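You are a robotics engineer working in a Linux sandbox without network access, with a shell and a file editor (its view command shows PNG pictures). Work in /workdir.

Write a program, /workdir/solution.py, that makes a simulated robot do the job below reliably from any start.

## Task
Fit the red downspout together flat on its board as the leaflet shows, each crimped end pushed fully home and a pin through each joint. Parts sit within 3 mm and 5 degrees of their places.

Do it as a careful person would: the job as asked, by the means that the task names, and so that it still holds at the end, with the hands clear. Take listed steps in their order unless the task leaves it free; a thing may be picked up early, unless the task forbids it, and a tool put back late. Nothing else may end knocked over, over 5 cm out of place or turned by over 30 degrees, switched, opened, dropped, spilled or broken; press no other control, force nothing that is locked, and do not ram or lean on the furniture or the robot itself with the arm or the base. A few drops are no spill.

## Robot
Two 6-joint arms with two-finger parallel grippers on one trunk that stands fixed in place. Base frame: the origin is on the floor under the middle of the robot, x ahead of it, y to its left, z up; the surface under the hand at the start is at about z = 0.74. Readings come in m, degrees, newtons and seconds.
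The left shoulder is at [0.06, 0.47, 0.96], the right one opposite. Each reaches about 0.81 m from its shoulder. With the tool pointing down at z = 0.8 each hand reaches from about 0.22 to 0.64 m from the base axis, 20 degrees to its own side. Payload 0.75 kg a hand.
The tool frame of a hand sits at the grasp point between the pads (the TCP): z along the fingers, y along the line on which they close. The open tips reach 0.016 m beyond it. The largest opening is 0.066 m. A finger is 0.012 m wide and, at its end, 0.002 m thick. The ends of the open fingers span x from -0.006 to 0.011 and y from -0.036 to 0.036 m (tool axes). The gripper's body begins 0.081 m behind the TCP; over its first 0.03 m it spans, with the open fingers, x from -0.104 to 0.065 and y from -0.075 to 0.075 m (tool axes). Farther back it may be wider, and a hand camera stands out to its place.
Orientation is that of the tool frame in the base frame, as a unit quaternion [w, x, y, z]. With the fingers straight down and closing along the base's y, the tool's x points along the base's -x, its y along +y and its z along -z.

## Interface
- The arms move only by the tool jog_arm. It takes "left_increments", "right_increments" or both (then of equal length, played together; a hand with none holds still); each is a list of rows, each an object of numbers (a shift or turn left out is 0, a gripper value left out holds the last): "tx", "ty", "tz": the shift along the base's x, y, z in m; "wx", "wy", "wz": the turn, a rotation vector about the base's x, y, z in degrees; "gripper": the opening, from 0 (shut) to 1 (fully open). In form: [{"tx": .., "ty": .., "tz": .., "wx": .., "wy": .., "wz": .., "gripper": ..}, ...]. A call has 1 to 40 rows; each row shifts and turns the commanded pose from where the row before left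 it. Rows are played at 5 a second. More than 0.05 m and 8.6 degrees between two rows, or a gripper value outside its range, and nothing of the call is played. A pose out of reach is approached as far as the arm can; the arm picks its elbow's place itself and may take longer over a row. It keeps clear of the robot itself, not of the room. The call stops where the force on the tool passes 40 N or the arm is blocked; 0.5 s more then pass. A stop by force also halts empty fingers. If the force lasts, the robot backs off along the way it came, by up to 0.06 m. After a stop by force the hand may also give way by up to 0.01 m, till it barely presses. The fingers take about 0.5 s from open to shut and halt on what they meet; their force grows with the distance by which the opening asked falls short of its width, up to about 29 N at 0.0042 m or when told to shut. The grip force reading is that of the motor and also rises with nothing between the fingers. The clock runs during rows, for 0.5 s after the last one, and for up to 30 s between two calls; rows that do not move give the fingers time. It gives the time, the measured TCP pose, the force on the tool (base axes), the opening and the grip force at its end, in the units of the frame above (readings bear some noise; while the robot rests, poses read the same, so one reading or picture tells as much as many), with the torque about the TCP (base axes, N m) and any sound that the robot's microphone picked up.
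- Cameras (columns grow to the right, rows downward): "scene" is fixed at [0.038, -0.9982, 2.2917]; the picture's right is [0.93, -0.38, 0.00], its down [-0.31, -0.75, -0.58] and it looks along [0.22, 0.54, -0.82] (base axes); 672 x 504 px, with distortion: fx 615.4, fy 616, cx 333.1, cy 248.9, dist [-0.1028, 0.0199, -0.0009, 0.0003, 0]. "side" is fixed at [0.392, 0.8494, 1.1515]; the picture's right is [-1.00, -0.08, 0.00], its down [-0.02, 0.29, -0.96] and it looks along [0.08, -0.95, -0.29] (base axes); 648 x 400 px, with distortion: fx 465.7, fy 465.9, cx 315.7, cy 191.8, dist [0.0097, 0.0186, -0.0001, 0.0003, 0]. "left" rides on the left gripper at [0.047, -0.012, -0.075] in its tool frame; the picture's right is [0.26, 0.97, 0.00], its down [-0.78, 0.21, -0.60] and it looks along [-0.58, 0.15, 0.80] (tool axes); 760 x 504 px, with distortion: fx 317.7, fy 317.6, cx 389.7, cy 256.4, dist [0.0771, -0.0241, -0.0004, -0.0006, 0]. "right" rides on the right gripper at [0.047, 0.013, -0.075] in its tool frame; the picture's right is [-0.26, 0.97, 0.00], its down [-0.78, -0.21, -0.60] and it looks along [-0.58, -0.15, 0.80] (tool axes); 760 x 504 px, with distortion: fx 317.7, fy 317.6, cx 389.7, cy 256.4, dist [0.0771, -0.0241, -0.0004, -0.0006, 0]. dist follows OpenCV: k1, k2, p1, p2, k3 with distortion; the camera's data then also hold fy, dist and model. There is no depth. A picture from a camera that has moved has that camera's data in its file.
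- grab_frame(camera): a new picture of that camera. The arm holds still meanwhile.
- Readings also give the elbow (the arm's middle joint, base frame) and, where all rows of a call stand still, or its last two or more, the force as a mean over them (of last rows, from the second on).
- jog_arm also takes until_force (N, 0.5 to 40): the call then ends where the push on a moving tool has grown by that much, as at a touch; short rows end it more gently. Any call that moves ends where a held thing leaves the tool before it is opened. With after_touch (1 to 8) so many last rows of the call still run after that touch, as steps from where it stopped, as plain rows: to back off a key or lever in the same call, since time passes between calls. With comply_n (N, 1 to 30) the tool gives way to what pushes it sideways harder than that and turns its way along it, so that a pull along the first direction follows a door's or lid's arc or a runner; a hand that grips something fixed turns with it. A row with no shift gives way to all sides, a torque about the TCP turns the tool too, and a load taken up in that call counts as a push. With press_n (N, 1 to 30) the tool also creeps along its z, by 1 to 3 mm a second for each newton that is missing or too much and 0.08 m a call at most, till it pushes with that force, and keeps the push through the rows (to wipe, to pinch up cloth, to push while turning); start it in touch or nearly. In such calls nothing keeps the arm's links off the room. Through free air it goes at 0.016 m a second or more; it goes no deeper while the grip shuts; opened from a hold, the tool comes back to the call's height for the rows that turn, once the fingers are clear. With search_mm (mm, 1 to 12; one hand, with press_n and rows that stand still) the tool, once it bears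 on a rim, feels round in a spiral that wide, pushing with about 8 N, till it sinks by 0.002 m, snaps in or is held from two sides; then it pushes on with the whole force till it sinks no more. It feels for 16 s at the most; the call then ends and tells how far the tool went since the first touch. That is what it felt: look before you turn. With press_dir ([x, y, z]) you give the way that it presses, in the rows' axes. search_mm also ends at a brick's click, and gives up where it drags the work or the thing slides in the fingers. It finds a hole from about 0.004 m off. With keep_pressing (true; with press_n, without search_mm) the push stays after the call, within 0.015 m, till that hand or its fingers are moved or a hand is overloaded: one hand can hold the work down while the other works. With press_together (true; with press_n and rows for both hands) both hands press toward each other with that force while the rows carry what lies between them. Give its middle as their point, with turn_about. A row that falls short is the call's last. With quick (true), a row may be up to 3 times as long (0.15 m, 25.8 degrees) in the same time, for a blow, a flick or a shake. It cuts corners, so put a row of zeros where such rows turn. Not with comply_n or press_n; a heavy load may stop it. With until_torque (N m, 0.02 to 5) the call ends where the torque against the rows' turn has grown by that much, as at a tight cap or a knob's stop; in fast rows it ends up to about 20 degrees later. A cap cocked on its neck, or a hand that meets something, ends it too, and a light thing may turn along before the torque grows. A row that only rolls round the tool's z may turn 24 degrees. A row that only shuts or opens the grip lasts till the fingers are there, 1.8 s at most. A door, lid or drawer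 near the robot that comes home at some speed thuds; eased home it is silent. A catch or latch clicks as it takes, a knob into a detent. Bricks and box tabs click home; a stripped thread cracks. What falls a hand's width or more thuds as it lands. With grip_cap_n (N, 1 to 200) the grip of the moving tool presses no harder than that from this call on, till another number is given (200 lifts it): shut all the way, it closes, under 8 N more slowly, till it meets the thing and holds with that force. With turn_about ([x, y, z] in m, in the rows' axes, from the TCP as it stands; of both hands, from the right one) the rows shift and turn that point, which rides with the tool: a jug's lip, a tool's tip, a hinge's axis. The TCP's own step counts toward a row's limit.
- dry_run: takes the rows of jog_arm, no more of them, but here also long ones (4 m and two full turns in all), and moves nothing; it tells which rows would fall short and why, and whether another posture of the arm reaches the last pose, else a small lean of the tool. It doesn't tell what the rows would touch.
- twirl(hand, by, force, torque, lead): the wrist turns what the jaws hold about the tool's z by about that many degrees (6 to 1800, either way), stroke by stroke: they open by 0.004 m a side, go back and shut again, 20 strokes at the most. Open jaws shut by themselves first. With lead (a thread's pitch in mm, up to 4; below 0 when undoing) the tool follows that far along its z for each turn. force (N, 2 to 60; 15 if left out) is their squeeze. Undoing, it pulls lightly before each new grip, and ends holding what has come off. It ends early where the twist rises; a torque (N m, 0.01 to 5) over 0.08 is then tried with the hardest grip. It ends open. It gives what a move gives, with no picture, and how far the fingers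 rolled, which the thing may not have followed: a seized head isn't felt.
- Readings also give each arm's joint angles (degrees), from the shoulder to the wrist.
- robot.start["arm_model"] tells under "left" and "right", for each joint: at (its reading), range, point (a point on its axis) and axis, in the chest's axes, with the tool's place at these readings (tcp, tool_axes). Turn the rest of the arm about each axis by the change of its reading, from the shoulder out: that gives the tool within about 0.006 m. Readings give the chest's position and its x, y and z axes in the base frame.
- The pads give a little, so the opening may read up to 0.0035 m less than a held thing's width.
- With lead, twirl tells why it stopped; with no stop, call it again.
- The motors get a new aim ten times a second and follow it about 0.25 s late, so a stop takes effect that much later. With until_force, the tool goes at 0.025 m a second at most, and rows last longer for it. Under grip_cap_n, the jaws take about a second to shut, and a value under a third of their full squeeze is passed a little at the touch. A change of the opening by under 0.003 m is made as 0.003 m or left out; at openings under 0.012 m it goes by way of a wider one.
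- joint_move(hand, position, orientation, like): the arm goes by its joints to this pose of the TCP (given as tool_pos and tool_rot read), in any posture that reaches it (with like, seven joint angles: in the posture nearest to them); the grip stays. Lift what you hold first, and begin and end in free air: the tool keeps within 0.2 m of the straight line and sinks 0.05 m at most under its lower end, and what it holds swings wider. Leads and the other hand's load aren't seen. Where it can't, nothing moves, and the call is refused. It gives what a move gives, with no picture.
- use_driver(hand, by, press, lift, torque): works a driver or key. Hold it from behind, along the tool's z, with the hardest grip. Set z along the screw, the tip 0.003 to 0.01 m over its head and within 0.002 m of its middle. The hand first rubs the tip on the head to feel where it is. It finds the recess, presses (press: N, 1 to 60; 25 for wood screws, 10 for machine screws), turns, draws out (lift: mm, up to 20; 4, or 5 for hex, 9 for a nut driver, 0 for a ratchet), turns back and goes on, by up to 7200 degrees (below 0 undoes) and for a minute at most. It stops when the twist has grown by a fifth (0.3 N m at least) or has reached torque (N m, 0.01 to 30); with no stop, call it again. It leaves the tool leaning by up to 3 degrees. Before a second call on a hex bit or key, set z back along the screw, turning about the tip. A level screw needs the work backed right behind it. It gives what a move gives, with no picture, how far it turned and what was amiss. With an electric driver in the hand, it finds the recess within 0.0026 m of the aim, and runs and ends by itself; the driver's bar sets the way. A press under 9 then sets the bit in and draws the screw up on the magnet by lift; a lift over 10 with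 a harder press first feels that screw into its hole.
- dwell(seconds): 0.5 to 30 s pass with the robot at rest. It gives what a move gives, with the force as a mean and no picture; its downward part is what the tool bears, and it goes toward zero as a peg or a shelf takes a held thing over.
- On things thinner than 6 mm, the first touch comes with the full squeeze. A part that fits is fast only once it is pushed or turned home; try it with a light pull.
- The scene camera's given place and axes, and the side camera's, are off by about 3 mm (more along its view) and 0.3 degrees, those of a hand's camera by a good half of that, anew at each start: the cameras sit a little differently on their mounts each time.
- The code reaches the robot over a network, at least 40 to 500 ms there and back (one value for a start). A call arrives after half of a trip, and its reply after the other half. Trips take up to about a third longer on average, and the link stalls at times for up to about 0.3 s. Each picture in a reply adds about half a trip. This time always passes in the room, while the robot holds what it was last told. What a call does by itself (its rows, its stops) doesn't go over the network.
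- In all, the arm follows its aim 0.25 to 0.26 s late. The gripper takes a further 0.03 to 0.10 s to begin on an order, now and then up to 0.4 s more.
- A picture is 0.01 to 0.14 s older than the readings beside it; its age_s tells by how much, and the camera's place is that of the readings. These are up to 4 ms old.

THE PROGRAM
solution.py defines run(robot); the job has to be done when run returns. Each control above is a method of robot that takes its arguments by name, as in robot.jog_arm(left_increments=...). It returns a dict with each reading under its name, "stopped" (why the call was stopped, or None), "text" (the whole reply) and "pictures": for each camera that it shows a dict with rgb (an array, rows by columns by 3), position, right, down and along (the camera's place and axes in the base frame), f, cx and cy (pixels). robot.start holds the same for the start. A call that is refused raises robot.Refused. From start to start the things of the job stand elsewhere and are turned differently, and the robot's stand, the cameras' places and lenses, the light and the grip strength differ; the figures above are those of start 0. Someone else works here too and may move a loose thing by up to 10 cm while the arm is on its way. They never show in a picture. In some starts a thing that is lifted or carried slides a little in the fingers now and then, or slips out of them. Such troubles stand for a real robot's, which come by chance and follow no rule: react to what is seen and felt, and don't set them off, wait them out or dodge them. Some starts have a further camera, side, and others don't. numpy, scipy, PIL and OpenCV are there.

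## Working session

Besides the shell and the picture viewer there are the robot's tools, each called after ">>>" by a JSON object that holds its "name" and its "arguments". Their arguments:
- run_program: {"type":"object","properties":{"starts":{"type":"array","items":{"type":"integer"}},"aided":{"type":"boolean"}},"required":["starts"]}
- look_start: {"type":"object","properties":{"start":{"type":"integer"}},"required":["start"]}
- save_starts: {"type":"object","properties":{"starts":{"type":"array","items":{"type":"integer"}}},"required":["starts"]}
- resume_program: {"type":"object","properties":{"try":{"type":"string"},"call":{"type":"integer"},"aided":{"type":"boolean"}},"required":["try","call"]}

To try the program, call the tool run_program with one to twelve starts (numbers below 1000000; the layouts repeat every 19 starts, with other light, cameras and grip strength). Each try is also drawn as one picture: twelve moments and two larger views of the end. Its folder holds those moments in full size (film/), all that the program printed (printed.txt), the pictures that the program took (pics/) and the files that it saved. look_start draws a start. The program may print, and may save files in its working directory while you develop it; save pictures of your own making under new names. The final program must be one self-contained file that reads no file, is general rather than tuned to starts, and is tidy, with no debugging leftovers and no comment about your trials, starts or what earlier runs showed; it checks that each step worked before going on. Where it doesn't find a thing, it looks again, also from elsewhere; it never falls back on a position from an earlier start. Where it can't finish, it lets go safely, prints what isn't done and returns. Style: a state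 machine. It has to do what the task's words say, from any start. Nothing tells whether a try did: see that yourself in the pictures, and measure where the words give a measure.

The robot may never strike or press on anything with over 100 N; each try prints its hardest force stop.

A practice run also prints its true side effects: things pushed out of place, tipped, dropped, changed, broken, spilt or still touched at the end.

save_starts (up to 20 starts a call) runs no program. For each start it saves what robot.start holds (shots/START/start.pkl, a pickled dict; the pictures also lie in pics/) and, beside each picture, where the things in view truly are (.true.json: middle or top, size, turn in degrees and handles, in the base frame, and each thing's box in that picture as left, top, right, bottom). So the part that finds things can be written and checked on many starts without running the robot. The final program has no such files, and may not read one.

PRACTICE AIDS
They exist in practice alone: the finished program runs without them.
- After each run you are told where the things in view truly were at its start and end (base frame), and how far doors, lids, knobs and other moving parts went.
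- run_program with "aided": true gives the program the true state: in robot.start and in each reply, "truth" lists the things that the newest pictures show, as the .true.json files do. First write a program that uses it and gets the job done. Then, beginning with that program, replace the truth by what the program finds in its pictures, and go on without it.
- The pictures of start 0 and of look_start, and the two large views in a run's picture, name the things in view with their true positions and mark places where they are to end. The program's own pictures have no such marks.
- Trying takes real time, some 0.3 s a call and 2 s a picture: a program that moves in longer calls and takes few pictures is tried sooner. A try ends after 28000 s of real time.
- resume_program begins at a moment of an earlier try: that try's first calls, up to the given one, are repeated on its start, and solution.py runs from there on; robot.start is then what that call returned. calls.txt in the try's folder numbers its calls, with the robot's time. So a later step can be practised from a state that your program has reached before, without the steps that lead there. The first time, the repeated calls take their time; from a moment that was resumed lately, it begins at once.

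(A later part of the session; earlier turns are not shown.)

```bash
cd /workdir; cat src/h_moves.py
```

```text
# ---------------------------------------------------------------- planning

class Carry:
    """A hand takes a thing and brings it through some places, at a lift."""

    def __init__(self, hand, thing, grasp, places, lift, cost):
        self.hand, self.thing, self.grasp, self.places, self.lift, self.cost = hand, thing, grasp, places, lift, cost

    def passes(self, world):
        """Whether the move is clear of the things of a world."""
        ends = [reach_cost(self.hand, self.thing, self.places[0], self.grasp, world, False),
                reach_cost(self.hand, self.thing, self.places[-1], self.grasp, world, False),
                pose_cost(self.hand, tool_poses(self.grasp.pose, self.places, self.lift), self.grasp.width, world)]
        return np.isfinite(ends).all() and world.room(self.thing, self.places, self.lift).min() > 0.008


def track(thing, stops):
    """Places a few centimetres or degrees apart, on which a thing's middle goes straight from stop to stop."""
    middles = [compose(stop, thing.middle) for stop in stops]
    places = [stops[0]]
    for a, b in zip(middles, middles[1:]):
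        count = 1 + int(max(norm(b[:2] - a[:2]) / 0.015, abs(b[2] - a[2]) / 8))
        places += [compose(a + (b - a) * (k + 1) / count, -thing.middle) for k in range(count)]
    return np.array(places)


def tracks(thing, start, goal, world):
    """Ways for a thing between two places that are clear of all others, with their lifts and costs, the low ones first."""
    turn = wrap(goal[2] - start[2])
    ends = [np.r_[goal[:2], start[2] + t] for t in (turn, turn - 360 * np.sign(turn)) if abs(t) < 250]
    margin = min(0.012, world.room(thing, [start, goal], LOW).min() - 0.001)
    a, b = to_world(start, thing.middle), to_world(goal, thing.middle)
    detours = sorted(itertools.product([0.5, 0.15, 0.85], [0, -0.04, 0.04, -0.08, 0.08, -0.13, 0.13], [0, -0.06, 0.06], [0.5, 0, 1]),
                     key=lambda d: np.hypot(d[1], d[2]))
    for lift, lowest, extra, ways in ((LOW, LOW - thing.sag, 0, detours), (RAISED, LOW, 0.7, detours), (HIGH, HIGH, 3, detours[:1])):
        for end in ends:
            found = 0
            for share, dx, dy, turned in ways:
                via = compose(a + (b - a) * share + [dx, dy, start[2] + (end[2] - start[2]) * turned], -thing.middle)
                places = track(thing, [start, via, end])
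                if world.room(thing, places, lowest).min() > margin and min(
                        on_board(world.board, compose(p, thing.middle)) for p in places) > 0.02:
                    yield places, lift, extra + 5 * np.hypot(dx, dy)
                    found += 1
                    if found == 4:
                        break


def plan_carry(hands, thing, goal, world, taking=None):
    """The best way to bring a thing to a goal in one grasp, or None. taking keeps each hand's costs at the start."""
    world, taking, best = world.without(thing), {} if taking is None else taking, None
    usable = []
    for hand in hands if world.room(thing, thing.place) > -0.004 else ():       # not while it sticks in another part
        if hand not in taking:
            grasps = grasps_of(hand, thing)
            cost = grasps.cost + reach_cost(hand, thing, thing.place, grasps, world)
            taking[hand] = grasps[np.isfinite(cost)], cost[np.isfinite(cost)]
        grasps, cost = taking[hand]
        cost = cost + reach_cost(hand, thing, goal, grasps, world, False)
        order = np.argsort(cost)[:min(12, np.isfinite(cost).sum())]
        if len(order):
            usable.append((hand, grasps[order], cost[order]))
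    for places, lift, extra in tracks(thing, thing.place, goal, world) if usable else ():
        if best and best.cost < extra + 1 + min(cost[0] for _, _, cost in usable):
            break
        for hand, grasps, cost in usable:
            total = extra + cost + 0.5 * pose_cost(hand, tool_poses(grasps.pose, places, lift), grasps.width, world)
            k = total.argmin()
            if total[k] < (best.cost if best else np.inf):
                best = Carry(hand, thing, grasps[[k]], places, lift, total[k])
    return best


def plan_push(hands, part, start, goal, world, crimp_first, riders=()):
    """The best way to slide a part into a joint, or None. The fingers guide it best on the stretch that goes first.
    Riders are the parts that hang on it and go along."""
    world, best = world.without(part), None
    leading = along(part.station(part.length * crimp_first)[2])
    for hand in hands:
        grasps = part_grasps(hand, part)
        cost = grasps.cost + 4 * np.abs(grasps.pose[1][..., 1] @ leading)
        cost += reach_cost(hand, part, start, grasps, world) + reach_cost(hand, part, goal, grasps, world.without(*riders))
        if cost.min() < (best.cost if best else np.inf):
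            best = Carry(hand, part, grasps[[cost.argmin()]], np.array([start, goal]), 0.0, cost.min())
    return best


def free_places(thing, world, reserved, yaw):
    """Places where a thing can be put aside, clear of the reserved things too; those near it and near the yaw first."""
    x, y, turn = combinations(np.arange(-0.14, 0.13, 0.025), np.arange(-0.4, 0.41, 0.025), np.arange(0, 360, 20))
    middles = to_world(world.board, np.c_[x, y, turn])
    places = middles - np.c_[apply(rot_z(turn), thing.middle)[:, :2], 0 * turn]
    far = norm(middles[:, :2] - to_world(thing.place, thing.middle)[:2])
    places = places[np.argsort(far + np.abs(wrap(turn - yaw)) * 0.0005)]
    world = world.without(thing).plus(*reserved)
    tight = []
    for some in np.array_split(places, 40):
        room = world.room(thing, some)
        tight += [place for place in some[(room > 0.014) & (room <= 0.028)]]
        yield from (place for place in some[room > 0.028] if world.holds(thing, place) > 0.015)
    yield from (place for place in tight if world.holds(thing, place) > 0.005)


def plan_aside(hands, thing, world, reserved, suits, yaw=None, tries=250):
    """A move of a thing to a free place that suits, or None."""
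    taking, best, left = {}, None, tries
    for place in free_places(thing, world, reserved, thing.place[2] if yaw is None else yaw):
        if len(taking) == len(hands) and not any(len(cost) for _, cost in taking.values()) or left <= 0:
            break
        left -= 0.1
        worth = suits(place)
        if np.isfinite(worth):
            move = plan_carry(hands, thing, place, world, taking)
            left -= 1
            if move and (best is None or move.cost + worth < best[0]):
                best, left = (move.cost + worth, move), min(left, 8)


def plan_fetch(hands, thing, goal, world):
    """A move that brings a thing to a goal, or to a place from which a second move does. None if there is none."""
    move = plan_carry(hands, thing, goal, world)
    rest = world.without(thing)
    giving = [(hand, grasps_of(hand, thing)) for hand in hands]
    giving = [(hand, grasps[np.isfinite(reach_cost(hand, thing, goal, grasps, rest, False))]) for hand, grasps in giving]
    if move and move.lift < HIGH or not any(len(grasps.cost) for _, grasps in giving):
        return move

    def suits(place):
        if not any(np.isfinite(reach_cost(hand, thing, place, grasps, rest)).any() for hand, grasps in giving):
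            return np.inf
        onward = plan_carry(hands, thing.at(place), goal, rest)
        return onward.cost if onward else np.inf

    return move or plan_aside(hands, thing, world, [], suits, goal[2])


def pin_poses(grasp, hole, yaws, depths):
    """The tool's poses with a pin in this grasp upright over a hole, for each yaw (rows) and depth of its tip (columns)."""
    upright = rot_z(np.asarray(yaws, float))[:, None] @ rot_y(90) @ rot(0, 180)
    tip = hole - UP * np.reshape(depths, (-1, 1))
    return tip + upright @ (grasp[0] - [PIN_BODY / 2 + PIN_SHANK, 0, PIN_Z]), upright @ grasp[1] + np.zeros((len(tip), 1, 1))


def plan_drive(hand, part, grasp, world):
    """The cost and yaw of the best way to push a pin in this grasp into a part's hole."""
    yaws = np.arange(0, 360, 6)
    poses = pin_poses(grasp, part.hole(), yaws, [PIN_SHANK - 0.003, 0, -0.035])
    cost = pose_cost(hand, poses, PIN_OPENING, world) + np.nan_to_num(hand.joints(poses)[:, 1, 4]) / 25
    return cost.min(), yaws[cost.argmin()]


def drive_costs(hand, part, world):
    """What pinning a part's hole costs in each of the driving grasps."""
    costs = {lean: plan_drive(hand, part, (p, r), world)[0] for lean, p, r in zip(DRIVING_GRASPS.lean, *DRIVING_GRASPS.pose)}
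    return DRIVING_GRASPS.cost + [costs[lean] for lean in DRIVING_GRASPS.lean]


class Planner:
    """Decides on the next move from where the things are."""

    def __init__(self, hands, board, parts, pins):
        self.hands, self.parts, self.pins = hands, parts, pins
        self.world = World(board, parts + pins)

    def joined(self, moving, fixed):
        """Whether the crimp is in its mouth, or the two are lined up for it."""
        gap, offset, kink = seam(self.parts, moving, fixed)
        play = np.clip(gap, 0, CRIMP) / CRIMP
        return -0.006 < gap < LINE_UP + 0.02 and abs(offset) < 0.005 + 0.004 * play and abs(kink) < 7 + 10 * play

    def fitted(self, moving, fixed):
        return self.parts[max(moving, fixed)].pinned or self.joined(moving, fixed) and seam(self.parts, moving, fixed)[0] < ENTERED

    def built(self):
        """The steps that are done as far as a crimp in its mouth."""
        return list(itertools.takewhile(lambda step: self.fitted(*step), STEPS))

    def loose(self):
        fast = [ANCHOR] + [moving for moving, _ in self.built()]
        return [part for i, part in enumerate(self.parts) if i not in fast] + self.pins

    def workable(self, anchor):
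        """Whether the downspout fits on the board round the long pipe at this place, with its joints and holes in reach."""
        final, lined_up = assembly(self.parts, anchor)
        bare = World(self.world.board, [])
        if any(bare.holds(p, p.place) < 0.002 or bare.room(p, p.place) < 0.003 for p in final + lined_up):
            return False
        pushes = (plan_push(self.hands, p, p.place, final[i].place, bare, i < ANCHOR) for p, (i, _) in zip(lined_up, STEPS))
        holes = (min(drive_costs(hand, final[i], bare).min() for hand in self.hands) for i in PIN_ORDER)
        return all(pushes) and all(np.isfinite(cost) for cost in holes)

    def site(self, thing):
        """The parts, lined up and fitted, that go in before a thing is needed."""
        final, lined_up = assembly(self.parts, self.parts[ANCHOR].place)
        order = [moving for moving, _ in STEPS]
        count = next((k for k, i in enumerate(order) if self.parts[i] is thing), len(order))
        return [final[i] for i in [ANCHOR] + order[:count]] + lined_up[len(self.built()):count]

    def making_way(self, plan, thing, depth=2):
        """The first move of a plan (a function of the world), or else a move of something that is in its way."""
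        moves = plan(self.world)
        if moves or not depth:
            return moves and moves[0]
        loose = [t for t in self.loose() if t is not thing]
        moves = plan(self.world.without(*loose))
        for other in loose if moves else ():
            if any(not m.passes(World(self.world.board, [other])) for m in moves):
                move = self.put_aside(other, moves, depth - 1)
                if move:
                    return move
        return None

    def put_aside(self, thing, moves=(), depth=1, hands=None, dearest=np.inf):
        """A move that takes a thing off the site and out of the way of some moves; a pin is laid ready for use."""
        reserved = self.site(thing) + [m.thing.at(m.places[-1]) for m in moves]
        later = self.world.without(thing, *self.parts).plus(*reserved)

        def suits(place):
            if not all(m.passes(World(self.world.board, [thing.at(place)])) for m in moves):
                return np.inf
            if isinstance(thing, Part):
                return min(reach_cost(h, thing, place, part_grasps(h, thing), later).min() for h in self.hands)
            costs = np.array([reach_cost(h, thing, place, DRIVING_GRASPS[[0]], later).min() for h in hands or self.hands])
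            return costs.min() + 0.7 * np.isinf(costs).sum() if costs.min() < 1.5 else np.inf

        def plan(world):
            move = plan_aside(self.hands, thing, world, reserved, suits)
            return [move] if move and move.cost < dearest else None

        return self.making_way(plan, thing, depth)

    def lay_anchor(self):
        """A move of the long pipe towards a place where the downspout can be built."""
        pipe = self.parts[ANCHOR]
        x, y = combinations(np.arange(0.135, 0.07, -0.01), np.arange(-0.02, 0.12, 0.02))
        places = [compose(self.world.board, [a, b, -90]) for a, b in zip(x, y)]
        bare = World(self.world.board, [pipe])
        for goal in sorted(places, key=lambda p: norm(p[:2] - pipe.place[:2])):
            if plan_push(self.hands, pipe, goal, goal, bare, True) and self.workable(goal):
                def plan(world):
                    move = plan_fetch(self.hands, pipe, goal, world) if world.without(pipe).room(pipe, goal) > 0.008 else None
                    return move and [move]

                move = self.making_way(plan, pipe)
                if move:
                    return move
        return None

    def clear_pin(self):
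        """A move for a pin that lies where the downspout is built, or that would be harder to take once it is."""
        final, lined_up = assembly(self.parts, self.parts[ANCHOR].place)
        coming = [final[moving] for moving, _ in STEPS[len(self.built()):]] + lined_up[len(self.built()):]
        done = World(self.world.board, final)
        for pin in self.pins:
            later = min((PIN_GRASPS.cost + reach_cost(hand, pin, pin.place, PIN_GRASPS, done)).min() for hand in self.hands)
            if min(part.distance(to_world(pin.place, pin.hull)).min() for part in coming) < 0.008:
                later = np.inf
            for depth in (0, 1) if later > 3 else (0,) if later > 1.2 else ():
                move = self.put_aside(pin, depth=depth, dearest=later - 0.5)
                if move:
                    return move
        return None

    def fit(self, moving, fixed):
        """The next move towards fitting a part: a Carry without lift pushes it home."""
        part, goal = self.parts[moving], home(self.parts, moving, fixed)
        start = part.place if self.joined(moving, fixed) else home(self.parts, moving, fixed, LINE_UP)
        swept = np.concatenate([to_world(place, part.hull) for place in track(part, [start, np.r_[goal[:2], start[2]]])])
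        swept = swept[self.parts[fixed].distance(swept) > 0.004]
        riders = [p for i, p in enumerate(self.parts) if (i - moving) * (moving - fixed) > 0 and p not in self.loose()]

        def plan(world):
            others = World(world.board, [t for t in self.loose() if t in world.things and t is not part])
            push = plan_push(self.hands, part, start, goal, world, moving < fixed, riders)
            if not push or others.clearance(swept).min() < 0.006:
                return None
            if start is part.place:
                return [push]
            fetch = plan_fetch(self.hands, part, start, world)
            return fetch and [fetch, push]

        return self.making_way(plan, part)

    def shift(self, index):
        """A push of the whole downspout to a place nearby where a part's hole can be pinned, along a line near its middle."""
        rest, middles = self.world.without(*self.parts), np.array([to_world(p.place, p.middle) for p in self.parts])
        for far, way in itertools.product((0.016, 0.03), along(np.array([0, 45, -45, 90, -90, 135, -135, 180]))):
            moved = [part.at(part.place + far * way) for part in self.parts]
            if all(rest.room(p, p.place) > 0.005 and rest.holds(p, p.place) > 0 for p in moved) and Planner(
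                    self.hands, rest.board, moved, self.pins).pin(index):
                for i in np.argsort(norm(np.cross(middles - middles.mean(0), way))):
                    move = plan_push(self.hands, self.parts[i], self.parts[i].place, moved[i].place, self.world, True, self.parts)
                    if move:
                        return move
        return None

    def straighten(self, branch):
        """A push of a branch's last part to its place; the pins make the others follow."""
        *riders, last = (self.parts[i] for i in branch)
        goal = assembly(self.parts, self.parts[ANCHOR].place)[0][branch[-1]].place
        return plan_push(self.hands, last, last.place, goal, self.world, branch[-1] < ANCHOR, riders)

    def pin(self, index):
        """For a part's hole: a hand, a pin and a grasp to drive it with, or else a move that lays a pin ready."""
        part, best = self.parts[index], (np.inf, None)
        drives = {hand: drive_costs(hand, part, self.world) for hand in self.hands}
        for (hand, drive), pin in itertools.product(drives.items(), self.pins):
            cost = drive + reach_cost(hand, pin, pin.place, DRIVING_GRASPS, self.world.without(pin))
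            if cost.min() < best[0]:
                best = cost.min(), (hand, pin, DRIVING_GRASPS[[cost.argmin()]])
        able = sorted((hand for hand in self.hands if np.isfinite(drives[hand].min())), key=lambda h: drives[h].min())
        if not able or best[0] < drives[able[0]].min() + 2.5:
            return best[1]
        pins = sorted(self.pins, key=lambda pin: norm(pin.place[:2] - able[0].shoulder[:2]))
        move = next(filter(None, (self.put_aside(pin, hands=able[:1]) for pin in pins)), best[1])
        return move or next(filter(None, (self.put_aside(pin) for pin in pins)), None)
```

```bash
cd /workdir; sed -n 1,300p src/j_job.py
```

```text
# ---------------------------------------------------------------- the job

# Poses for a look round, given for the left hand: x, y, z, yaw, lean, roll.
PARK = (0.28, 0.52, 1.05, 0, 0, 0)
SURVEY = [(0.34, 0.42, 1.06, 0, 0, 0), (0.50, 0.44, 1.04, 0, 0, 0), (0.55, 0.28, 0.95, -60, 22, 35),
          (0.48, 0.16, 1.04, -20, 5, 20), (0.34, 0.14, 1.06, -20, 0, 20), (0.32, 0.16, 0.93, -45, 35, 0),
          (0.44, 0.04, 0.94, -48, 12, -70), (0.46, 0.10, 0.93, 10, 18, 100), (0.50, 0.22, 0.94, -30, -18, 0),
          (0.27, 0.20, 1.05, -30, -8, 30), (0.27, 0.42, 1.05, 0, -8, 0)]
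PIN_COUNT = len(STEPS)
SEAT = PIN_SHANK - (TOP_Z - HOLE_Z)         # how far below the hole the tip of a seated pin is
# Where a pin is tried in its first, second and third go at a hole: how far beyond it and beside it.
FEELS = [[(0, 0), (0, 0), (-0.003, 0)], [(0, 0), (0.003, 0), (-0.005, 0)], [(0, 0), (0, 0.0025), (0, -0.0025)]]
SIDESTEPS = [0, 0, 0.0015, -0.0015]          # how far to the side a crimp is aimed in its first, second, ... go at a mouth
GLIDE = 0.0008                              # how far over the board a part is pushed along
TOLERANCE, GOOD_SKEW = 0.003, 0.0025        # how far a part may lie from its place, and how far it is left to
MOST_TROUBLES, MOST_MOVES, MOST_PUSHES, MOST_NUDGES = 12, 130, 6, 3


class State(enum.Enum):
    SURVEY = 'look round and find everything'
    DECIDE = 'choose the next step'
    CARRY = 'bring a part or a pin to another place'
    PUSH = 'push a crimp home'
    MEASURE = 'look closely at a joint'
    PIN = 'put a pin through a joint'
    SHIFT = 'slide the whole downspout a little, so that its pinning can go on'
    INSPECT = 'measure the finished downspout'
    STRAIGHTEN = 'take the kinks out of a pinned branch'
    RECOVER = 'let go after a step that failed'
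    LEAVE = 'take the hands away and report'
    END = 'nothing more'


def pose_at(grasp, place, lift=0.0):
    """The tool's pose in one grasp of a thing at a place."""
    p, r = tool_poses(grasp, place, lift)
    return p[0, 0], r[0, 0]


class Job:
    """The state machine: each state is a method that does its step, checks it and returns the next state."""

    def __init__(self, robot):
        self.robot = robot
        self.hands = [Hand(side, robot) for side in SIDES]
        self.out = list(self.hands)             # hands that are not parked
        self.board, self.parts, self.pins = None, make_kit(), []
        self.move = self.step = self.branch = self.attempt = self.hold = None
        self.built = []                         # the joints that have been made
        self.gaps, self.skews = {}, {}          # of joints and branches, as measured since a part was last touched
        self.entries, self.pushes, self.stalled, self.nudges = (collections.Counter() for _ in range(4))
        self.driven, self.troubles, self.moves = [], [], 0
        self.recovering = False

    def run(self):
        state = State.SURVEY
        while state is not State.END:
            try:
                state = getattr(self, state.name.lower())()
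            except (Trouble, self.robot.Refused) as trouble:
                self.troubles.append(str(trouble))
                state = State.RECOVER if state is not State.LEAVE else State.END

    @property
    def world(self):
        return World(self.board, [part for part in self.parts if part.place is not None] + self.pins)

    @property
    def planner(self):
        return Planner(self.hands, self.board, self.parts, self.pins)

    # -------- going about

    def park(self, hand):
        goal = hand.joints(hand.own_pose(*PARK))
        hand.swing([goal] if self.board is None else route(hand, goal, self.world))
        self.out.remove(hand)

    def bring_out(self, hand):
        """Only one hand is over the board at a time."""
        for other in [h for h in self.out if h is not hand]:
            self.park(other)
        self.out = [hand]

    def travel(self, hand, goal, opening, world=None):
        world = world or self.world
        if hand.leeway(goal) < -2:
            raise Trouble(f'the {hand.side} hand does not reach there')
        self.bring_out(hand)
        if opening != hand.opening:
            ends, cost = exits(hand, hand.goal, world)
            if len(ends) and headroom(hand, hand.pose, hand.opening) < 0:
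                hand.swing([ends[cost.argmin()]])
            hand.grip(opening)
        hand.swing(route(hand, goal, world))

    def look_at(self, hand, spots, weights, count):
        views = []
        for q in viewpoints(hand, spots, weights, self.world, count):
            self.travel(hand, q, FULL_OPENING)
            views.append(hand.look())
        return views

    def nearest_hand(self, spot):
        return min(self.hands, key=lambda hand: norm(hand.shoulder - spot) - 0.03 * (hand in self.out))

    # -------- keeping track of things

    def refit(self, part, views, reach):
        """Brings a part's place up to date if the views show enough of it. Returns whether its hole or pin bears that out."""
        others = [p for p in self.parts if p is not part and p.place is not None]
        place, merit, holes = fit_part(part, part.place, views, others, reach)
        if merit + 40 * holes < -20:
            raise Trouble(f'the {part.name} is not where it was')
        if merit + 40 * holes > 30:
            part.place = place
        return holes > 0 or part.pinned

    def refind(self, pin, views):
        for reach in (0.005, 0.018):
            found = fit_pin(views, pin.place, reach, self.parts, 0.04)
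            if found and norm(found[1][:2] - pin.place[:2]) < reach - 0.001 and all(
                    norm(found[1][:2] - other.place[:2]) > 0.01 for other in self.pins if other is not pin):
                pin.place = found[1]
                return
        raise Trouble('a pin is not where it was')

    def observe(self, views, things, reach=0.006):
        """Brings the places of some things up to date, and makes sure that nothing else in sight has moved."""
        for part in [t for t in things if isinstance(t, Part)]:
            self.refit(part, views, reach)
        if any(at_odds(view, self.board, self.parts) for view in views):
            raise Trouble('a part is not where it was')
        for pin in self.pins:
            if pin in things or any(astray(view, pin, self.parts) for view in views):
                self.refind(pin, views)

    def study(self, hand, parts):
        """Looks closely at some parts, most of all at their holes."""
        spots = [to_world(p.place, p.points([-0.036, 0.036], TOP_Z - 0.01, 0.025)) for p in parts]
        weights = [np.full(len(s), 1 / len(s)) for s in spots] + [np.full(len(parts), 0.7)]
        views = self.look_at(hand, np.concatenate(spots + [[p.hole() for p in parts]]), np.concatenate(weights), 1 + len(parts))
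        for part in parts:
            if not views or not self.refit(part, views, 0.012):
                views += self.look_at(self.nearest_hand(part.hole()), part.hole()[None], np.ones(1), 2)
                if not views or not self.refit(part, views, 0.012):
                    raise Trouble(f'the hole in the {part.name} is not where it should be')
        self.observe(views, parts, 0.004)
        return views

    def note_standing_pins(self, views, parts):
        for part in parts:
            votes = [vote for vote in (pin_stands(view, part) for view in views) if vote is not None]
            if votes:
                part.pinned = bool(np.mean(votes) > 0.4)

    def place_by_seam(self, step, views):
        """A pinned pipe shows neither its hole nor its ends, so its place along its axis is taken from a seam."""
        crimp, mouth = (self.parts[i] for i in sorted(step))
        pipe, closing = (crimp, 1) if mouth.bend else (mouth, -1)
        pipe.place = compose(pipe.place, [closing * seam(self.parts, *step)[0], 0, 0])
        pipe.place = compose(pipe.place, [-closing * min(dark_line(views, mouth) or 0, 0.002), 0, 0])

    def trace_chain(self, views):
        """Follows the joined parts from the long pipe on; a push may have shoved them. Returns those found."""
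        pipe = self.parts[ANCHOR]
        for shifts in (np.outer(np.arange(-4, 5), [0, 0.025, 0]), np.outer(np.arange(-6, 7), [0.016, 0, 0])):
            pipe.place, there = best_fit(pipe, [compose(pipe.place, shift) for shift in shifts], views, [])
        known = [pipe] * bool(there)
        for moving, fixed in [step for step in STEPS if self.pushes[step]]:
            part, mouth = self.parts[moving], self.parts[max(moving, fixed)]
            if self.parts[fixed] not in known:
                continue
            gaps = range(4) if mouth not in self.driven else range(-4, 5) if mouth is pipe else [0]
            guesses = [home(self.parts, moving, fixed, gap * 0.014) for gap in gaps] + [part.place] * (part.place is not None)
            part.place, there = best_fit(part, guesses, views, known)
            known += [part] * bool(there)
            if there and mouth in self.driven and not mouth.bend:
                self.place_by_seam((moving, fixed), views)
        return known

    def locate(self, views):
        """Finds the parts and pins in some views. Returns whether all of them are there."""
        known = self.trace_chain(views) if self.pushes[STEPS[0]] and self.parts[ANCHOR].place is not None else []
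        missing = [part for part in self.parts if part not in known]
        for part in missing:
            part.place = None
        search_parts(missing, views, self.board, known)
        if any(part.place is None for part in self.parts):
            return False
        final = assembly(self.parts, self.parts[ANCHOR].place)[0]
        (a, a_home), (b, b_home) = [(self.parts[i], final[i].place) for i in (2, 4)]
        if norm((a.place - a_home)[:2]) + norm((b.place - b_home)[:2]) > norm((b.place - a_home)[:2]) + norm((a.place - b_home)[:2]):
            a.place, b.place = b.place, a.place
        self.note_standing_pins(views, self.driven)
        lying = PIN_COUNT - sum(part.pinned for part in self.parts)
        self.pins = [Pin(place) for place in find_pins(views, self.board, self.parts)[:lying]]
        return len(self.pins) == lying

    # -------- taking and letting go

    def reach_round(self, hand, thing, grasp):
        """Looks at a thing and comes down round it. Returns False if it lies otherwise than was planned for."""
        planned, taking = compose(thing.place, thing.middle), grasp.taking()
        self.attempt = hand, hand.joints(pose_at(taking, thing.place))
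        self.travel(hand, hand.joints(pose_at(taking, thing.place, thing.hover)), grasp.opening[0])
        self.observe([hand.look()], [thing])
        off = relative(planned, compose(thing.place, thing.middle))
        if norm(off[:2]) > 0.003 or abs(off[2]) > 5:
            return False
        self.hold = hand, thing, grasp, None
        over, close, down = (pose_at(taking, thing.place, lift) for lift in (thing.hover, thing.skim, -0.003 * isinstance(thing, Pin)))
        hand.run_up(over, close, down, 0.0015)
        hand.learn(0.6)
        hand.line([down], 0.04, steady=True)
        if hand.miss()[2] < -0.009:
            raise Trouble(f'the fingers met something on their way round the {thing.name}')
        return True

    def take(self, hand, thing, grasp):
        """Takes hold of a thing. Returns the grasp as it came about, or None if the thing has to be planned for anew."""
        if not self.reach_round(hand, thing, grasp):
            return None
        hand.grip(0)
        self.check_grip()
        p, r = hand.pose
        across = np.r_[r[:2, 1], 0] / norm(r[:2, 1])
        slide = p - pose_at(grasp.taking(), thing.place)[0]
        slide -= across * (slide @ across)
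        if isinstance(thing, Pin):
            slide[2] = (FINGERTIP @ grasp.pose[1][0].T)[:, 2].min() - (FINGERTIP @ r.T)[:, 2].min()
        back = rot_z(heading(grasp.pose[1][0][:, 1]) - heading(across))
        held = grasp.pose[0] + back @ slide, (back @ r)[None]
        self.hold = hand, thing, grasp, held
        return held

    def check_grip(self):
        hand, thing, grasp, _ = self.hold
        if not -0.0045 < hand.width - grasp.width[0] < 0.003:
            raise Trouble(f'the {thing.name} is not properly between the fingers')

    def held_place(self):
        """Where the hand has what it holds."""
        (p, r), held = self.hold[0].pose, self.hold[3]
        yaw = heading(r[:, 1]) - heading(held[1][0, :, 1])
        return np.r_[(p - rot_z(yaw) @ held[0][0])[:2], yaw]

    def release(self):
        hand, thing, grasp, _ = self.hold
        hand.relax()
        hand.grip(grasp.opening[0])
        self.hold, hand.load = None, np.zeros((0, 4))
        hand.shift(UP * thing.hover, 0.05)

    def set_down(self, place):
        hand, thing, _, held = self.hold
        over, close, down = (pose_at(held, place, lift) for lift in (0.02, 0.008, -0.001))
        hand.run_up(over, close, down, 0.002, 2)
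        hand.learn(0.6)
        hand.line([down], 0.03, steady=True)
        thing.place = self.held_place()
        self.release()

    def put_back(self):
        """Lays a held pin down where it was taken."""
        hand, pin, _, held = self.hold
        self.travel(hand, hand.joints(pose_at(held, pin.place, pin.hover)), 0, self.world.without(pin))
        self.set_down(pin.place)

    # -------- joining

    def ajar(self, step, next_to_pin):
        """Whether a joint may stand too far open."""
        if step not in self.gaps:
            return next_to_pin or seam(self.parts, *step)[0] > 0.0055
        allowed = 0.0025 if not next_to_pin else 0.0005 if self.stalled[step] else 0.0012
        return self.gaps[step] > allowed and self.pushes[step] < MOST_PUSHES

    def slide_home(self, moving, fixed, shut):
        """Lines the held part up and slides it in until its seam comes to shut, where the joint is closed. The crimp
        creeps over the rim; if it has caught on it before, it goes in only a little way, and a little to one side."""
        hand, part, _, held = self.hold
        part.place = self.held_place()
        gap, offset, _ = seam(self.parts, moving, fixed) - [shut, 0, 0]
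        stop = -0.001

        def pose(back, lift=GLIDE):
            return pose_at(held, home(self.parts, moving, fixed, shut + back, offset), lift)

        if gap < ENTERED:
            hand.way = 0.7 * np.sign(hand.joints(pose(gap - 0.01)) - hand.joints(pose(gap)))
        else:
            start, gap, offset = max(gap, LINE_UP), CRIMP + 0.002, SIDESTEPS[self.entries[self.step] % len(SIDESTEPS)]
            stop = CRIMP - 0.01 if self.entries[self.step] else stop
            self.entries[self.step] += 1
            hand.run_up(pose(start, 0.004), pose(gap + 0.004, 0.004), pose(0, 0.004), 0.001, 1)
            for _ in range(3):
                hand.run_up(pose(start + 0.002), pose(gap + 0.004), pose(0), 0.0015, 2)
                for back in (0.002, 0):
                    hand.line([pose(gap + back)], 0.01, steady=True)
```

```bash
cd /workdir; sed -n 301,600p src/j_job.py
```

```text
                    off = norm(np.cross(hand.miss()[:3], pose(1)[0] - pose(0)[0]))
                    hand.learn(0.4)
                if off < 0.0012:
                    break
        unloaded = hand.bias.copy()
        for _ in range(10):
            gap = max(gap - (0.003 if gap > CRIMP - 0.003 else 0.008), stop)
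            hand.line([pose(gap)], 0.012, steady=True)
            part.place = self.held_place()
            if seam(self.parts, moving, fixed)[0] < shut + stop + 0.0007:
                break
            hand.learn(0.5)
        hand.bias = unloaded

    # -------- pinning

    def aim_pin(self, part, body, tip, rotation, feel):
        """Looks at the held pin and at a hole, and brings the tip just over it. Returns the tip and the spot aimed at."""
        hand, hole = self.hold[0], part.hole()
        self.check_grip()
        view, axis = hand.look(), (tip - body) / norm(tip - body)
        slide = slide_in_hand(view, body, axis)
        if not abs(slide) < 0.006:
            raise Trouble('the pin has slid in the fingers')
        tip, hole = tip + slide * axis, (find_hole(view, part, part.place) or [hole])[0]
        target = hole + rot_z(heading(rotation[:, 2])) @ [feel[0] - 0.0005, feel[1], 0] - 0.0006 * along(part.place[2])
        hand.run_up(*[(target + UP * lift - rotation @ tip, rotation) for lift in (0.019, 0.008, -SEAT)], 0.002)
        hand.trim(tip, target + UP * 0.0035, 0.0008)
        return tip, target

    def sink_pin(self, part, tip, target):
        """Lowers the held pin with a light push. If it stalls, its tip is steered to the side where the crimp's hole
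        lies when a joint stands a little open. Returns whether the pin is seated."""
        hand, stalls = self.hold[0], 0
        for _ in range(12):
            now, goal = (p + r @ tip - target for p, r in (hand.pose, hand.true_pose(hand.goal)))
            blocked = now[2] - goal[2] > 0.003
            stalls += blocked
            if blocked and -now[2] > SEAT - 0.0035 or stalls > 3:
                break
            steer = (-0.001 * stalls * along(part.place[2]) - now) * blocked
            lowest = max(now[2] - 0.0075, -SEAT - 0.0045, goal[2] - (0.0025 if goal[2] > -0.001 else 0.0075))
            hand.shift(np.r_[steer[:2], lowest - goal[2]], 0.015)
        return -now[2] > SEAT - 0.0035

    # -------- the states

    def survey(self):
        for hand in list(self.out):
            self.park(hand)
        views = []
        for turn in (0, 25, -25):
            for hand in self.hands:
                if hand.opening != FULL_OPENING:
                    hand.grip(FULL_OPENING)
                self.out = [hand]
                for x, y, z, yaw, lean, roll in SURVEY:
                    q = hand.joints(hand.own_pose(x - abs(turn) * 0.0008, y + turn * 0.0016, z, yaw, lean, roll + turn))
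                    if hand.leeway(q) > 0:
                        hand.swing([q])
                        views.append(hand.look())
                hand.swing([hand.joints(hand.own_pose(*PARK))])
                self.out = []
            if self.board is None:
                agree = calibrate(self.hands, views) > 12
                tied = [sum(agree[i].any() for i, v in enumerate(views) if v.arm is hand) for hand in self.hands]
                self.board = find_board(views) if min(tied) >= 6 else None
            if self.board is not None and self.locate(views):
                break
        if self.board is None or any(part.place is None for part in self.parts):
            self.troubles.append('not all parts can be found')
            return State.LEAVE
        self.gaps, self.skews = {}, {}
        return State.DECIDE

    def decide(self):
        self.moves, self.attempt = self.moves + 1, None
        if self.moves > MOST_MOVES or len(self.troubles) >= MOST_TROUBLES:
            return State.LEAVE
        planner = self.planner
        self.built = built = planner.built()
        bare = [step for index in PIN_ORDER for step in STEPS if max(step) == index and not self.parts[index].pinned]
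        for self.step in built:
            if self.step in bare and self.ajar(self.step, built == STEPS and self.step == bare[0]):
                if self.step not in self.gaps:
                    return State.MEASURE
                self.move = planner.fit(*self.step) or planner.fit(*self.step[::-1])
                if self.move:
                    return State.CARRY if self.move.lift else State.PUSH
        if built != STEPS:
            self.step = STEPS[len(built)]
            if self.step not in self.gaps and (self.pushes[self.step] or planner.joined(*self.step)):
                return State.MEASURE
            if planner.joined(*self.step):
                self.move = None
            elif built or planner.workable(self.parts[ANCHOR].place):
                self.move = planner.clear_pin()
            else:
                self.move = planner.lay_anchor()
            self.move = self.move or planner.fit(*self.step)
        elif bare and self.pins:
            self.step = bare[0]
            self.move = planner.pin(max(self.step))
            if isinstance(self.move, tuple):
                return State.PIN
            if not self.move:
                self.move = planner.shift(max(self.step))
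                if self.move:
                    return State.SHIFT
        elif not bare and not self.skews:
            return State.INSPECT
        else:
            for self.branch, off in self.skews.items():
                if off > GOOD_SKEW and self.nudges[self.branch] < MOST_NUDGES:
                    self.move = planner.straighten(self.branch)
                    if self.move:
                        return State.STRAIGHTEN
            return State.LEAVE
        if not self.move:
            raise Trouble('no way was found to go on')
        return State.CARRY if self.move.lift else State.PUSH

    def carry(self):
        move = self.move
        hand, thing = move.hand, move.thing
        held = self.take(hand, thing, move.grasp)
        if held is None:
            return State.DECIDE
        hand.line([pose_at(held, place, move.lift) for place in move.places] + [pose_at(held, move.places[-1], LOW)], 0.08)
        self.check_grip()
        hand.learn(0.7)
        self.set_down(move.places[-1])
        if isinstance(thing, Pin):
            self.observe([hand.look()], [thing])
            return State.DECIDE
        self.gaps.clear()
        if thing is self.parts[self.step[0]] and self.planner.joined(*self.step):
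            return State.MEASURE
        self.study(hand, [thing])
        return State.DECIDE

    def push(self):
        part, gap = self.move.thing, self.gaps[self.step]
        self.gaps.clear()
        if self.take(self.move.hand, part, self.move.grasp) is None:
            return State.DECIDE
        self.pushes[self.step] += 1
        moving, fixed = self.step if part is self.parts[self.step[0]] else self.step[::-1]
        self.slide_home(moving, fixed, seam(self.parts, moving, fixed)[0] - gap)
        self.check_grip()
        self.release()
        return State.MEASURE

    def measure(self):
        crimp, mouth = (self.parts[i] for i in sorted(self.step))
        views = self.study(self.nearest_hand(mouth.hole()), [crimp, mouth])
        gap = seam(self.parts, *self.step)[0]
        if gap < CRIMP / 2 and self.planner.joined(*self.step):
            place, _ = best_fit(mouth, [mouth.place, compose(mouth.place, [CRIMP, 0, 0])], views, [crimp])
            if norm(place[:2] - mouth.place[:2]) > CRIMP / 2:       # the hole in a bare crimp passed for the one in the mouth
                raise Trouble(f'the crimp has not gone into the {mouth.name}')
            line = dark_line(views, mouth)
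            if line is not None and gap < 0.007:       # the dark line tells narrow gaps best
                gap = line if line < 0.0026 else max(gap, line)
        self.gaps[self.step] = gap
        return State.DECIDE

    def pin(self):
        (hand, pin, grasp), part = self.move, self.parts[max(self.step)]
        held = self.take(hand, pin, grasp)
        if held is None:
            return State.DECIDE
        held = held[0][0], held[1][0]
        body, tip = ((np.array([x, 0, PIN_Z]) - held[0]) @ held[1] for x in (0, PIN_BODY / 2 + PIN_SHANK))
        world = self.world.without(pin)
        cost, yaw = plan_drive(hand, part, held, world)
        if np.isinf(cost):
            raise Trouble(f'the hole in the {part.name} is out of reach')
        hand.load = np.array([[*body, 0.009], [*(body + tip) / 2, 0.005], [*tip, 0.004]])
        rotation = pin_poses(held, part.hole(), [yaw], 0)[1][0, 0]
        hand.shift(UP * pin.hover, 0.06)
        self.travel(hand, hand.joints((part.hole() + UP * 0.022 - rotation @ tip, rotation)), 0, world)
        self.gaps.clear()
        for feel in FEELS[self.stalled[self.step] % len(FEELS)]:
            point, target = self.aim_pin(part, body, tip, rotation, feel)
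            if self.sink_pin(part, point, target):
                break
            hand.relax()
            hand.shift(UP * (target[2] + 0.022 - (hand.pose[0] + rotation @ point)[2]), 0.04)
        else:
            self.stalled[self.step] += 1
            self.put_back()
            self.troubles.append(f'the pin does not go through the joint at the {part.name}')
            return State.DECIDE
        self.pins.remove(pin)
        self.driven.append(part)
        part.pinned = True
        self.release()
        self.note_standing_pins([hand.look()], [part])
        if not part.pinned:
            raise Trouble(f'the pin does not stand in the {part.name}')
        return State.DECIDE

    def shift(self):
        hand, part, grasp = self.move.hand, self.move.thing, self.move.grasp
        if self.take(hand, part, grasp) is None:
            return State.DECIDE
        self.troubles.append('a pin or a hole is out of reach')
        hand.line([pose_at(grasp.pose, self.move.places[-1])], 0.01)
        self.release()
        return State.SURVEY

    def inspect(self):
        views, pinned = [], [self.parts[i] for i in PIN_ORDER]
        groups = [BRANCHES[0], (ANCHOR,), BRANCHES[1]]
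        for group in groups if self.nearest_hand(self.parts[-1].hole()) in self.out else groups[::-1]:
            views += self.study(self.nearest_hand(self.parts[max(group)].hole()), [self.parts[i] for i in group])
            for i in set(group) & set(PIN_ORDER):
                part = self.parts[i]
                if pin_top(views, part) is None:
                    views += self.look_at(self.nearest_hand(part.hole()), part.button()[None], np.ones(1), 2)
        self.note_standing_pins(views, pinned)
        if not all(part.pinned for part in pinned):
            raise Trouble('a pin has come out')
        tops = {i: top for i in PIN_ORDER for top in [pin_top(views, self.parts[i])] if top is not None}
        link_up(self.parts, tops)
        self.skews = {branch: skew(self.parts, branch, tops) for branch in BRANCHES}
        return State.DECIDE

    def straighten(self):
        """Slides a branch's last part to its place; the open fingers are then set exactly and shut to centre it.
        A pipe only has to go sideways, and the open fingers push it there without dragging the rest along."""
        hand, part, grasp = self.move.hand, self.move.thing, self.move.grasp
        self.skews = {}
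        self.nudges[self.branch] += 1
        if not self.reach_round(hand, part, grasp):
            return State.DECIDE
        pose = pose_at(grasp.pose, compose(part.place, relative(*self.move.places)))
        hand.grip(0 if part.bend else FULL_OPENING)
        hand.line([pose], 0.01)
        hand.grip(FULL_OPENING)
        hand.trim(np.zeros(3), pose[0], 0.0004)
        hand.grip(0)
        self.check_grip()
        self.release()
        final = assembly(self.parts, self.parts[ANCHOR].place)[0]
        for i in self.branch:
            self.parts[i].place = final[i].place
        return State.DECIDE

    def recover(self):
        if self.attempt:
            (hand, q), self.attempt = self.attempt, None
            hand.shunned.append(q)
        if self.hold:
            hand, thing, grasp, held = self.hold
            again, self.recovering = self.recovering, True      # a second trouble here leads straight to letting go
            if held is not None and hand.width > 0.005 and not again:
                if isinstance(thing, Pin):
                    self.put_back()
                else:
                    hand.shift(UP * (held[0][0, 2] - hand.pose[0][2]), 0.03)
            if self.hold:
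                self.release()
        self.recovering = False
        return State.SURVEY if len(self.troubles) < MOST_TROUBLES else State.LEAVE

    def leave(self):
        pinned = [self.parts[max(step)].pinned for step in STEPS]
        for step, fast in zip(STEPS, pinned):
            names = ' and '.join('the ' + self.parts[i].name for i in step)
            if step not in self.built:
                print(f'Not done: {names} are not joined.')
            elif not fast:
                print(f'Not done: the joint of {names} has no pin.')
        skews = [self.skews.get(branch, np.nan) for branch in BRANCHES]
        for branch, off in zip(BRANCHES, skews):
            if all(pinned) and not off <= TOLERANCE:
                print(f'Not done: the end with the {self.parts[branch[-1]].name}',
                      'is not checked.' if np.isnan(off) else f'lies {off * 1000:.1f} mm from its place.')
        if all(pinned) and np.max(skews) <= TOLERANCE:
            print(f'Done: all five joints are pushed home and pinned; the parts lie within {max(skews) * 1000:.1f} mm of their places.')
        elif self.troubles:
            print('Last trouble:', self.troubles[-1])
        for hand in list(self.out):
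            self.park(hand)
        return State.END


def run(robot):
    Job(robot).run()
```

```bash
cd /workdir; cat dev/sim.py; cat dev/fin.py; cat tmp/q14.py; ls runs | tail -8; ls runs/045* | head -40; df -h /workdir | tail -1
```

```text
exec(open('/workdir/dev/lib.py').read())
def load(n):
    T=json.load(open(glob.glob(f'/workdir/shots/{n}/pics/*scene.true.json')[0]))['things']
    class R: truth=T
    T=things(R,(0,np.zeros(3))); B=[t for t in T if 'board' in t['name']][0]; board=np.r_[B['p'][:2],B['a']+90]
    kit=make_kit(); P=true_places(T)
    for p in kit:
        c=[q for k,l,q in P if k==p.bend and (k or abs(l-p.length-CRIMP)<.01)]; p.place=max(c,key=lambda q:q[1]*(1 if p is kit[2] else -1))
    return board,kit,[Pin(q) for q in true_pins(T)]
def drawworld(board,kit,pins,move=None,k=600):
    im=np.full((int(.5*k),int(1.0*k),3),255,np.uint8); f=lambda P:(np.c_[.5-to_local(board,P)[:,1],.25-to_local(board,P)[:,0]]*k).astype(np.int32)
    for c,h in((np.zeros(2),BOARD_HALF),(RACK_PLACE[:2],RACK_HALF)): cv2.polylines(im,[f(to_world(board,[[c[0]+a*h[0],c[1]+b*h[1],0] for a,b in((1,1),(1,-1),(-1,-1),(-1,1))]))],True,(150,120,60))
    def d(t,pl,col):
        if isinstance(t,Pin): cv2.polylines(im,[f(to_world(pl,[[-.016,0,0],[.026,0,0]]))],False,col); cv2.polylines(im,[f(to_world(pl,[[-.008,0,0],[.008,0,0]]))],False,col,6)
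        else:
            a=t.points([-HALF_WIDTH],0);b=t.points([HALF_WIDTH],0); cv2.polylines(im,[f(to_world(pl,np.r_[a[:-2],t.points([0],0)[-1:],b[-3::-1]]))],True,col)
    for t in kit+pins: d(t,t.place,(200,0,0))
    if move:
        d(move.thing,move.places[-1],(0,150,0)); cv2.polylines(im,[f(np.array([compose(p,move.thing.middle) for p in move.places]))],False,(0,0,255))
    return im
def simulate(board,kit,pins,hands,ims=None):
    log=[]; worst=0
    for it in range(40):
        pl=Planner(hands,board,kit,pins); built=pl.built(); t0=time.time()
        if not built and not pl.joined(*STEPS[0]) and not pl.workable(kit[3].place): m=pl.lay_anchor()
        elif len(built)<5: m=pl.clear_pin() or pl.fit(*STEPS[len(built)])
        else:
            todo=[i for i in PIN_ORDER if not kit[i].pinned]
            if not todo: return True,log
            m=pl.pin(todo[0])
            if isinstance(m,tuple): kit[todo[0]].pinned=True; pins.remove(m[1]); log.append(f'PIN{m[0].side[0]}{int(m[2].lean[0])}'); continue
        if ims is not None: ims.append(drawworld(board,kit,pins,m))
        if m is None: return False,log
        dt=time.time()-t0; g=m.grasp
        nm='p' if isinstance(m.thing,Pin) else 'BSALCM'[kit.index(m.thing)]
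        log.append(f"{nm}{'>' if m.lift==0 else '^' if m.lift>.05 else '-'}{m.hand.side[0]}{int(g.lean[0])}"+(f't{int(g.twist[0])}' if g.twist[0] else '')+('T' if abs(g.pose[1][0,2,1])>.1 else '')+('E' if .03<g.width[0]<.05 else '')+f'({m.cost:.1f})'+(f'[{dt:.0f}s]' if dt>3 else ''))
        m.thing.place=m.places[-1]
    return False,log
if __name__=='__main__':
    hands=[Arm('left'),Arm('right')]
    for n in map(int,sys.argv[1:]) if len(sys.argv)>1 else range(19):
        ims=[]; t0=time.time(); ok,log=simulate(*load(n),hands,ims); print(n,ok,round(time.time()-t0),*log,flush=True)
    mont(ims,'/workdir/tmp/a.png',3,None,1)
exec(open('/workdir/dev/lib.py').read())
def final_kit(run):
    T=[r['truth'] for n,k,kw,r in getlog(run) if r.get('truth')][-1]
    class R: truth=T
    P=true_places(things(R,(0,np.zeros(3)))); kit=make_kit()
    for p in kit:
        c=[q for k,l,q in P if k==p.bend and (k or abs(l-p.length-CRIMP)<.01)]; p.place=max(c,key=lambda q:q[1]*(1 if p is kit[2] else -1))
    return kit
def mid(p): return np.array([.0654,p.bend*.0358,0]) if p.bend else np.array([(p.length+CRIMP)/2,0,0])
if __name__=='__main__':
  for run in sorted(sum((glob.glob(f'/workdir/runs/{a}_*') for a in sys.argv[1:]),[])):
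    run=run.split('/')[-1]
    try: kit=final_kit(run)
    except Exception as e: print(run,e); continue
    fin=assembly(kit,kit[3].place)[0]
    rel=[norm(to_world(kit[m].place,mid(kit[m]))-to_world(home(kit,m,f),mid(kit[m])))*1e3 for m,f in STEPS]
    ab=[norm(to_world(kit[m].place,mid(kit[m]))-to_world(fin[m].place,mid(kit[m])))*1e3 for m,f in STEPS]
    print(run,'kink',*['%2.0f'%seam(kit,*s)[2] for s in STEPS],'| to neighbour',*['%.1f'%x for x in rel],'| to long pipe',*['%4.1f'%x for x in ab])
exec(open('/workdir/dev/lib.py').read())
import re,os
rng=np.random.default_rng(1)
j,arms=offjob('045_start167',786)
t=time.time(); m=j.planner.shift(5); print(time.time()-t, m and ('BSALCM'[j.parts.index(m.thing)],m.hand.side,m.places,m.cost))
for run in ['045_start167','045_start159','045_start154','045_start170']:
    call=max(int(re.findall(r'job(\d+)',f)[0]) for f in glob.glob(f'runs/{run}/job*.pkl'))
    j,arms=offjob(run,call); W=World(j.board,j.parts); j.parts[5].pinned=False
    for t in range(5):
        i=rng.integers(1,6); p=j.parts[i]; s=rng.uniform(0,p.length); yaw=rng.choice([0,180])+rng.normal()*12
        for off in np.arange(.07,.02,-.0005):
            pin=Pin(compose(compose(p.place,p.station(s)),[0,-off,yaw]))
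            if W.room(pin,pin.place)[0]<.001: break
        j.pins=[pin]; t0=time.time(); m=j.planner.pin(5); s0=bool(m)
        if not m: m=j.planner.shift(5)
        print(run[-3:],'BSALCM'[i],'s%.0f yaw%.0f'%(s*1e3,wrap(yaw)),'direct' if s0 else m and ('BSALCM'[j.parts.index(m.thing)],m.hand.side,((m.places[1]-m.places[0])*1e3).round(),m.cost.round(1)),'%.0fs'%(time.time()-t0),flush=True)
045_start159
045_start160
045_start161
045_start162
045_start163
045_start166
045_start167
045_start170
runs/045_start154:
calls.txt
film
film.png
job115.pkl
job129.pkl
job141.pkl
job162.pkl
job189.pkl
job207.pkl
job225.pkl
job252.pkl
job270.pkl
job297.pkl
job317.pkl
job343.pkl
job362.pkl
job387.pkl
job393.pkl
job422.pkl
job430.pkl
job455.pkl
job462.pkl
job479.pkl
job48.pkl
job485.pkl
job501.pkl
job507.pkl
job537.pkl
job544.pkl
job559.pkl
job583.pkl
job590.pkl
job606.pkl
job660.pkl
job683.pkl
job696.pkl
job720.pkl
job99.pkl
log.pkl
/dev/vda        252G  7.1G   75G   9% /
```

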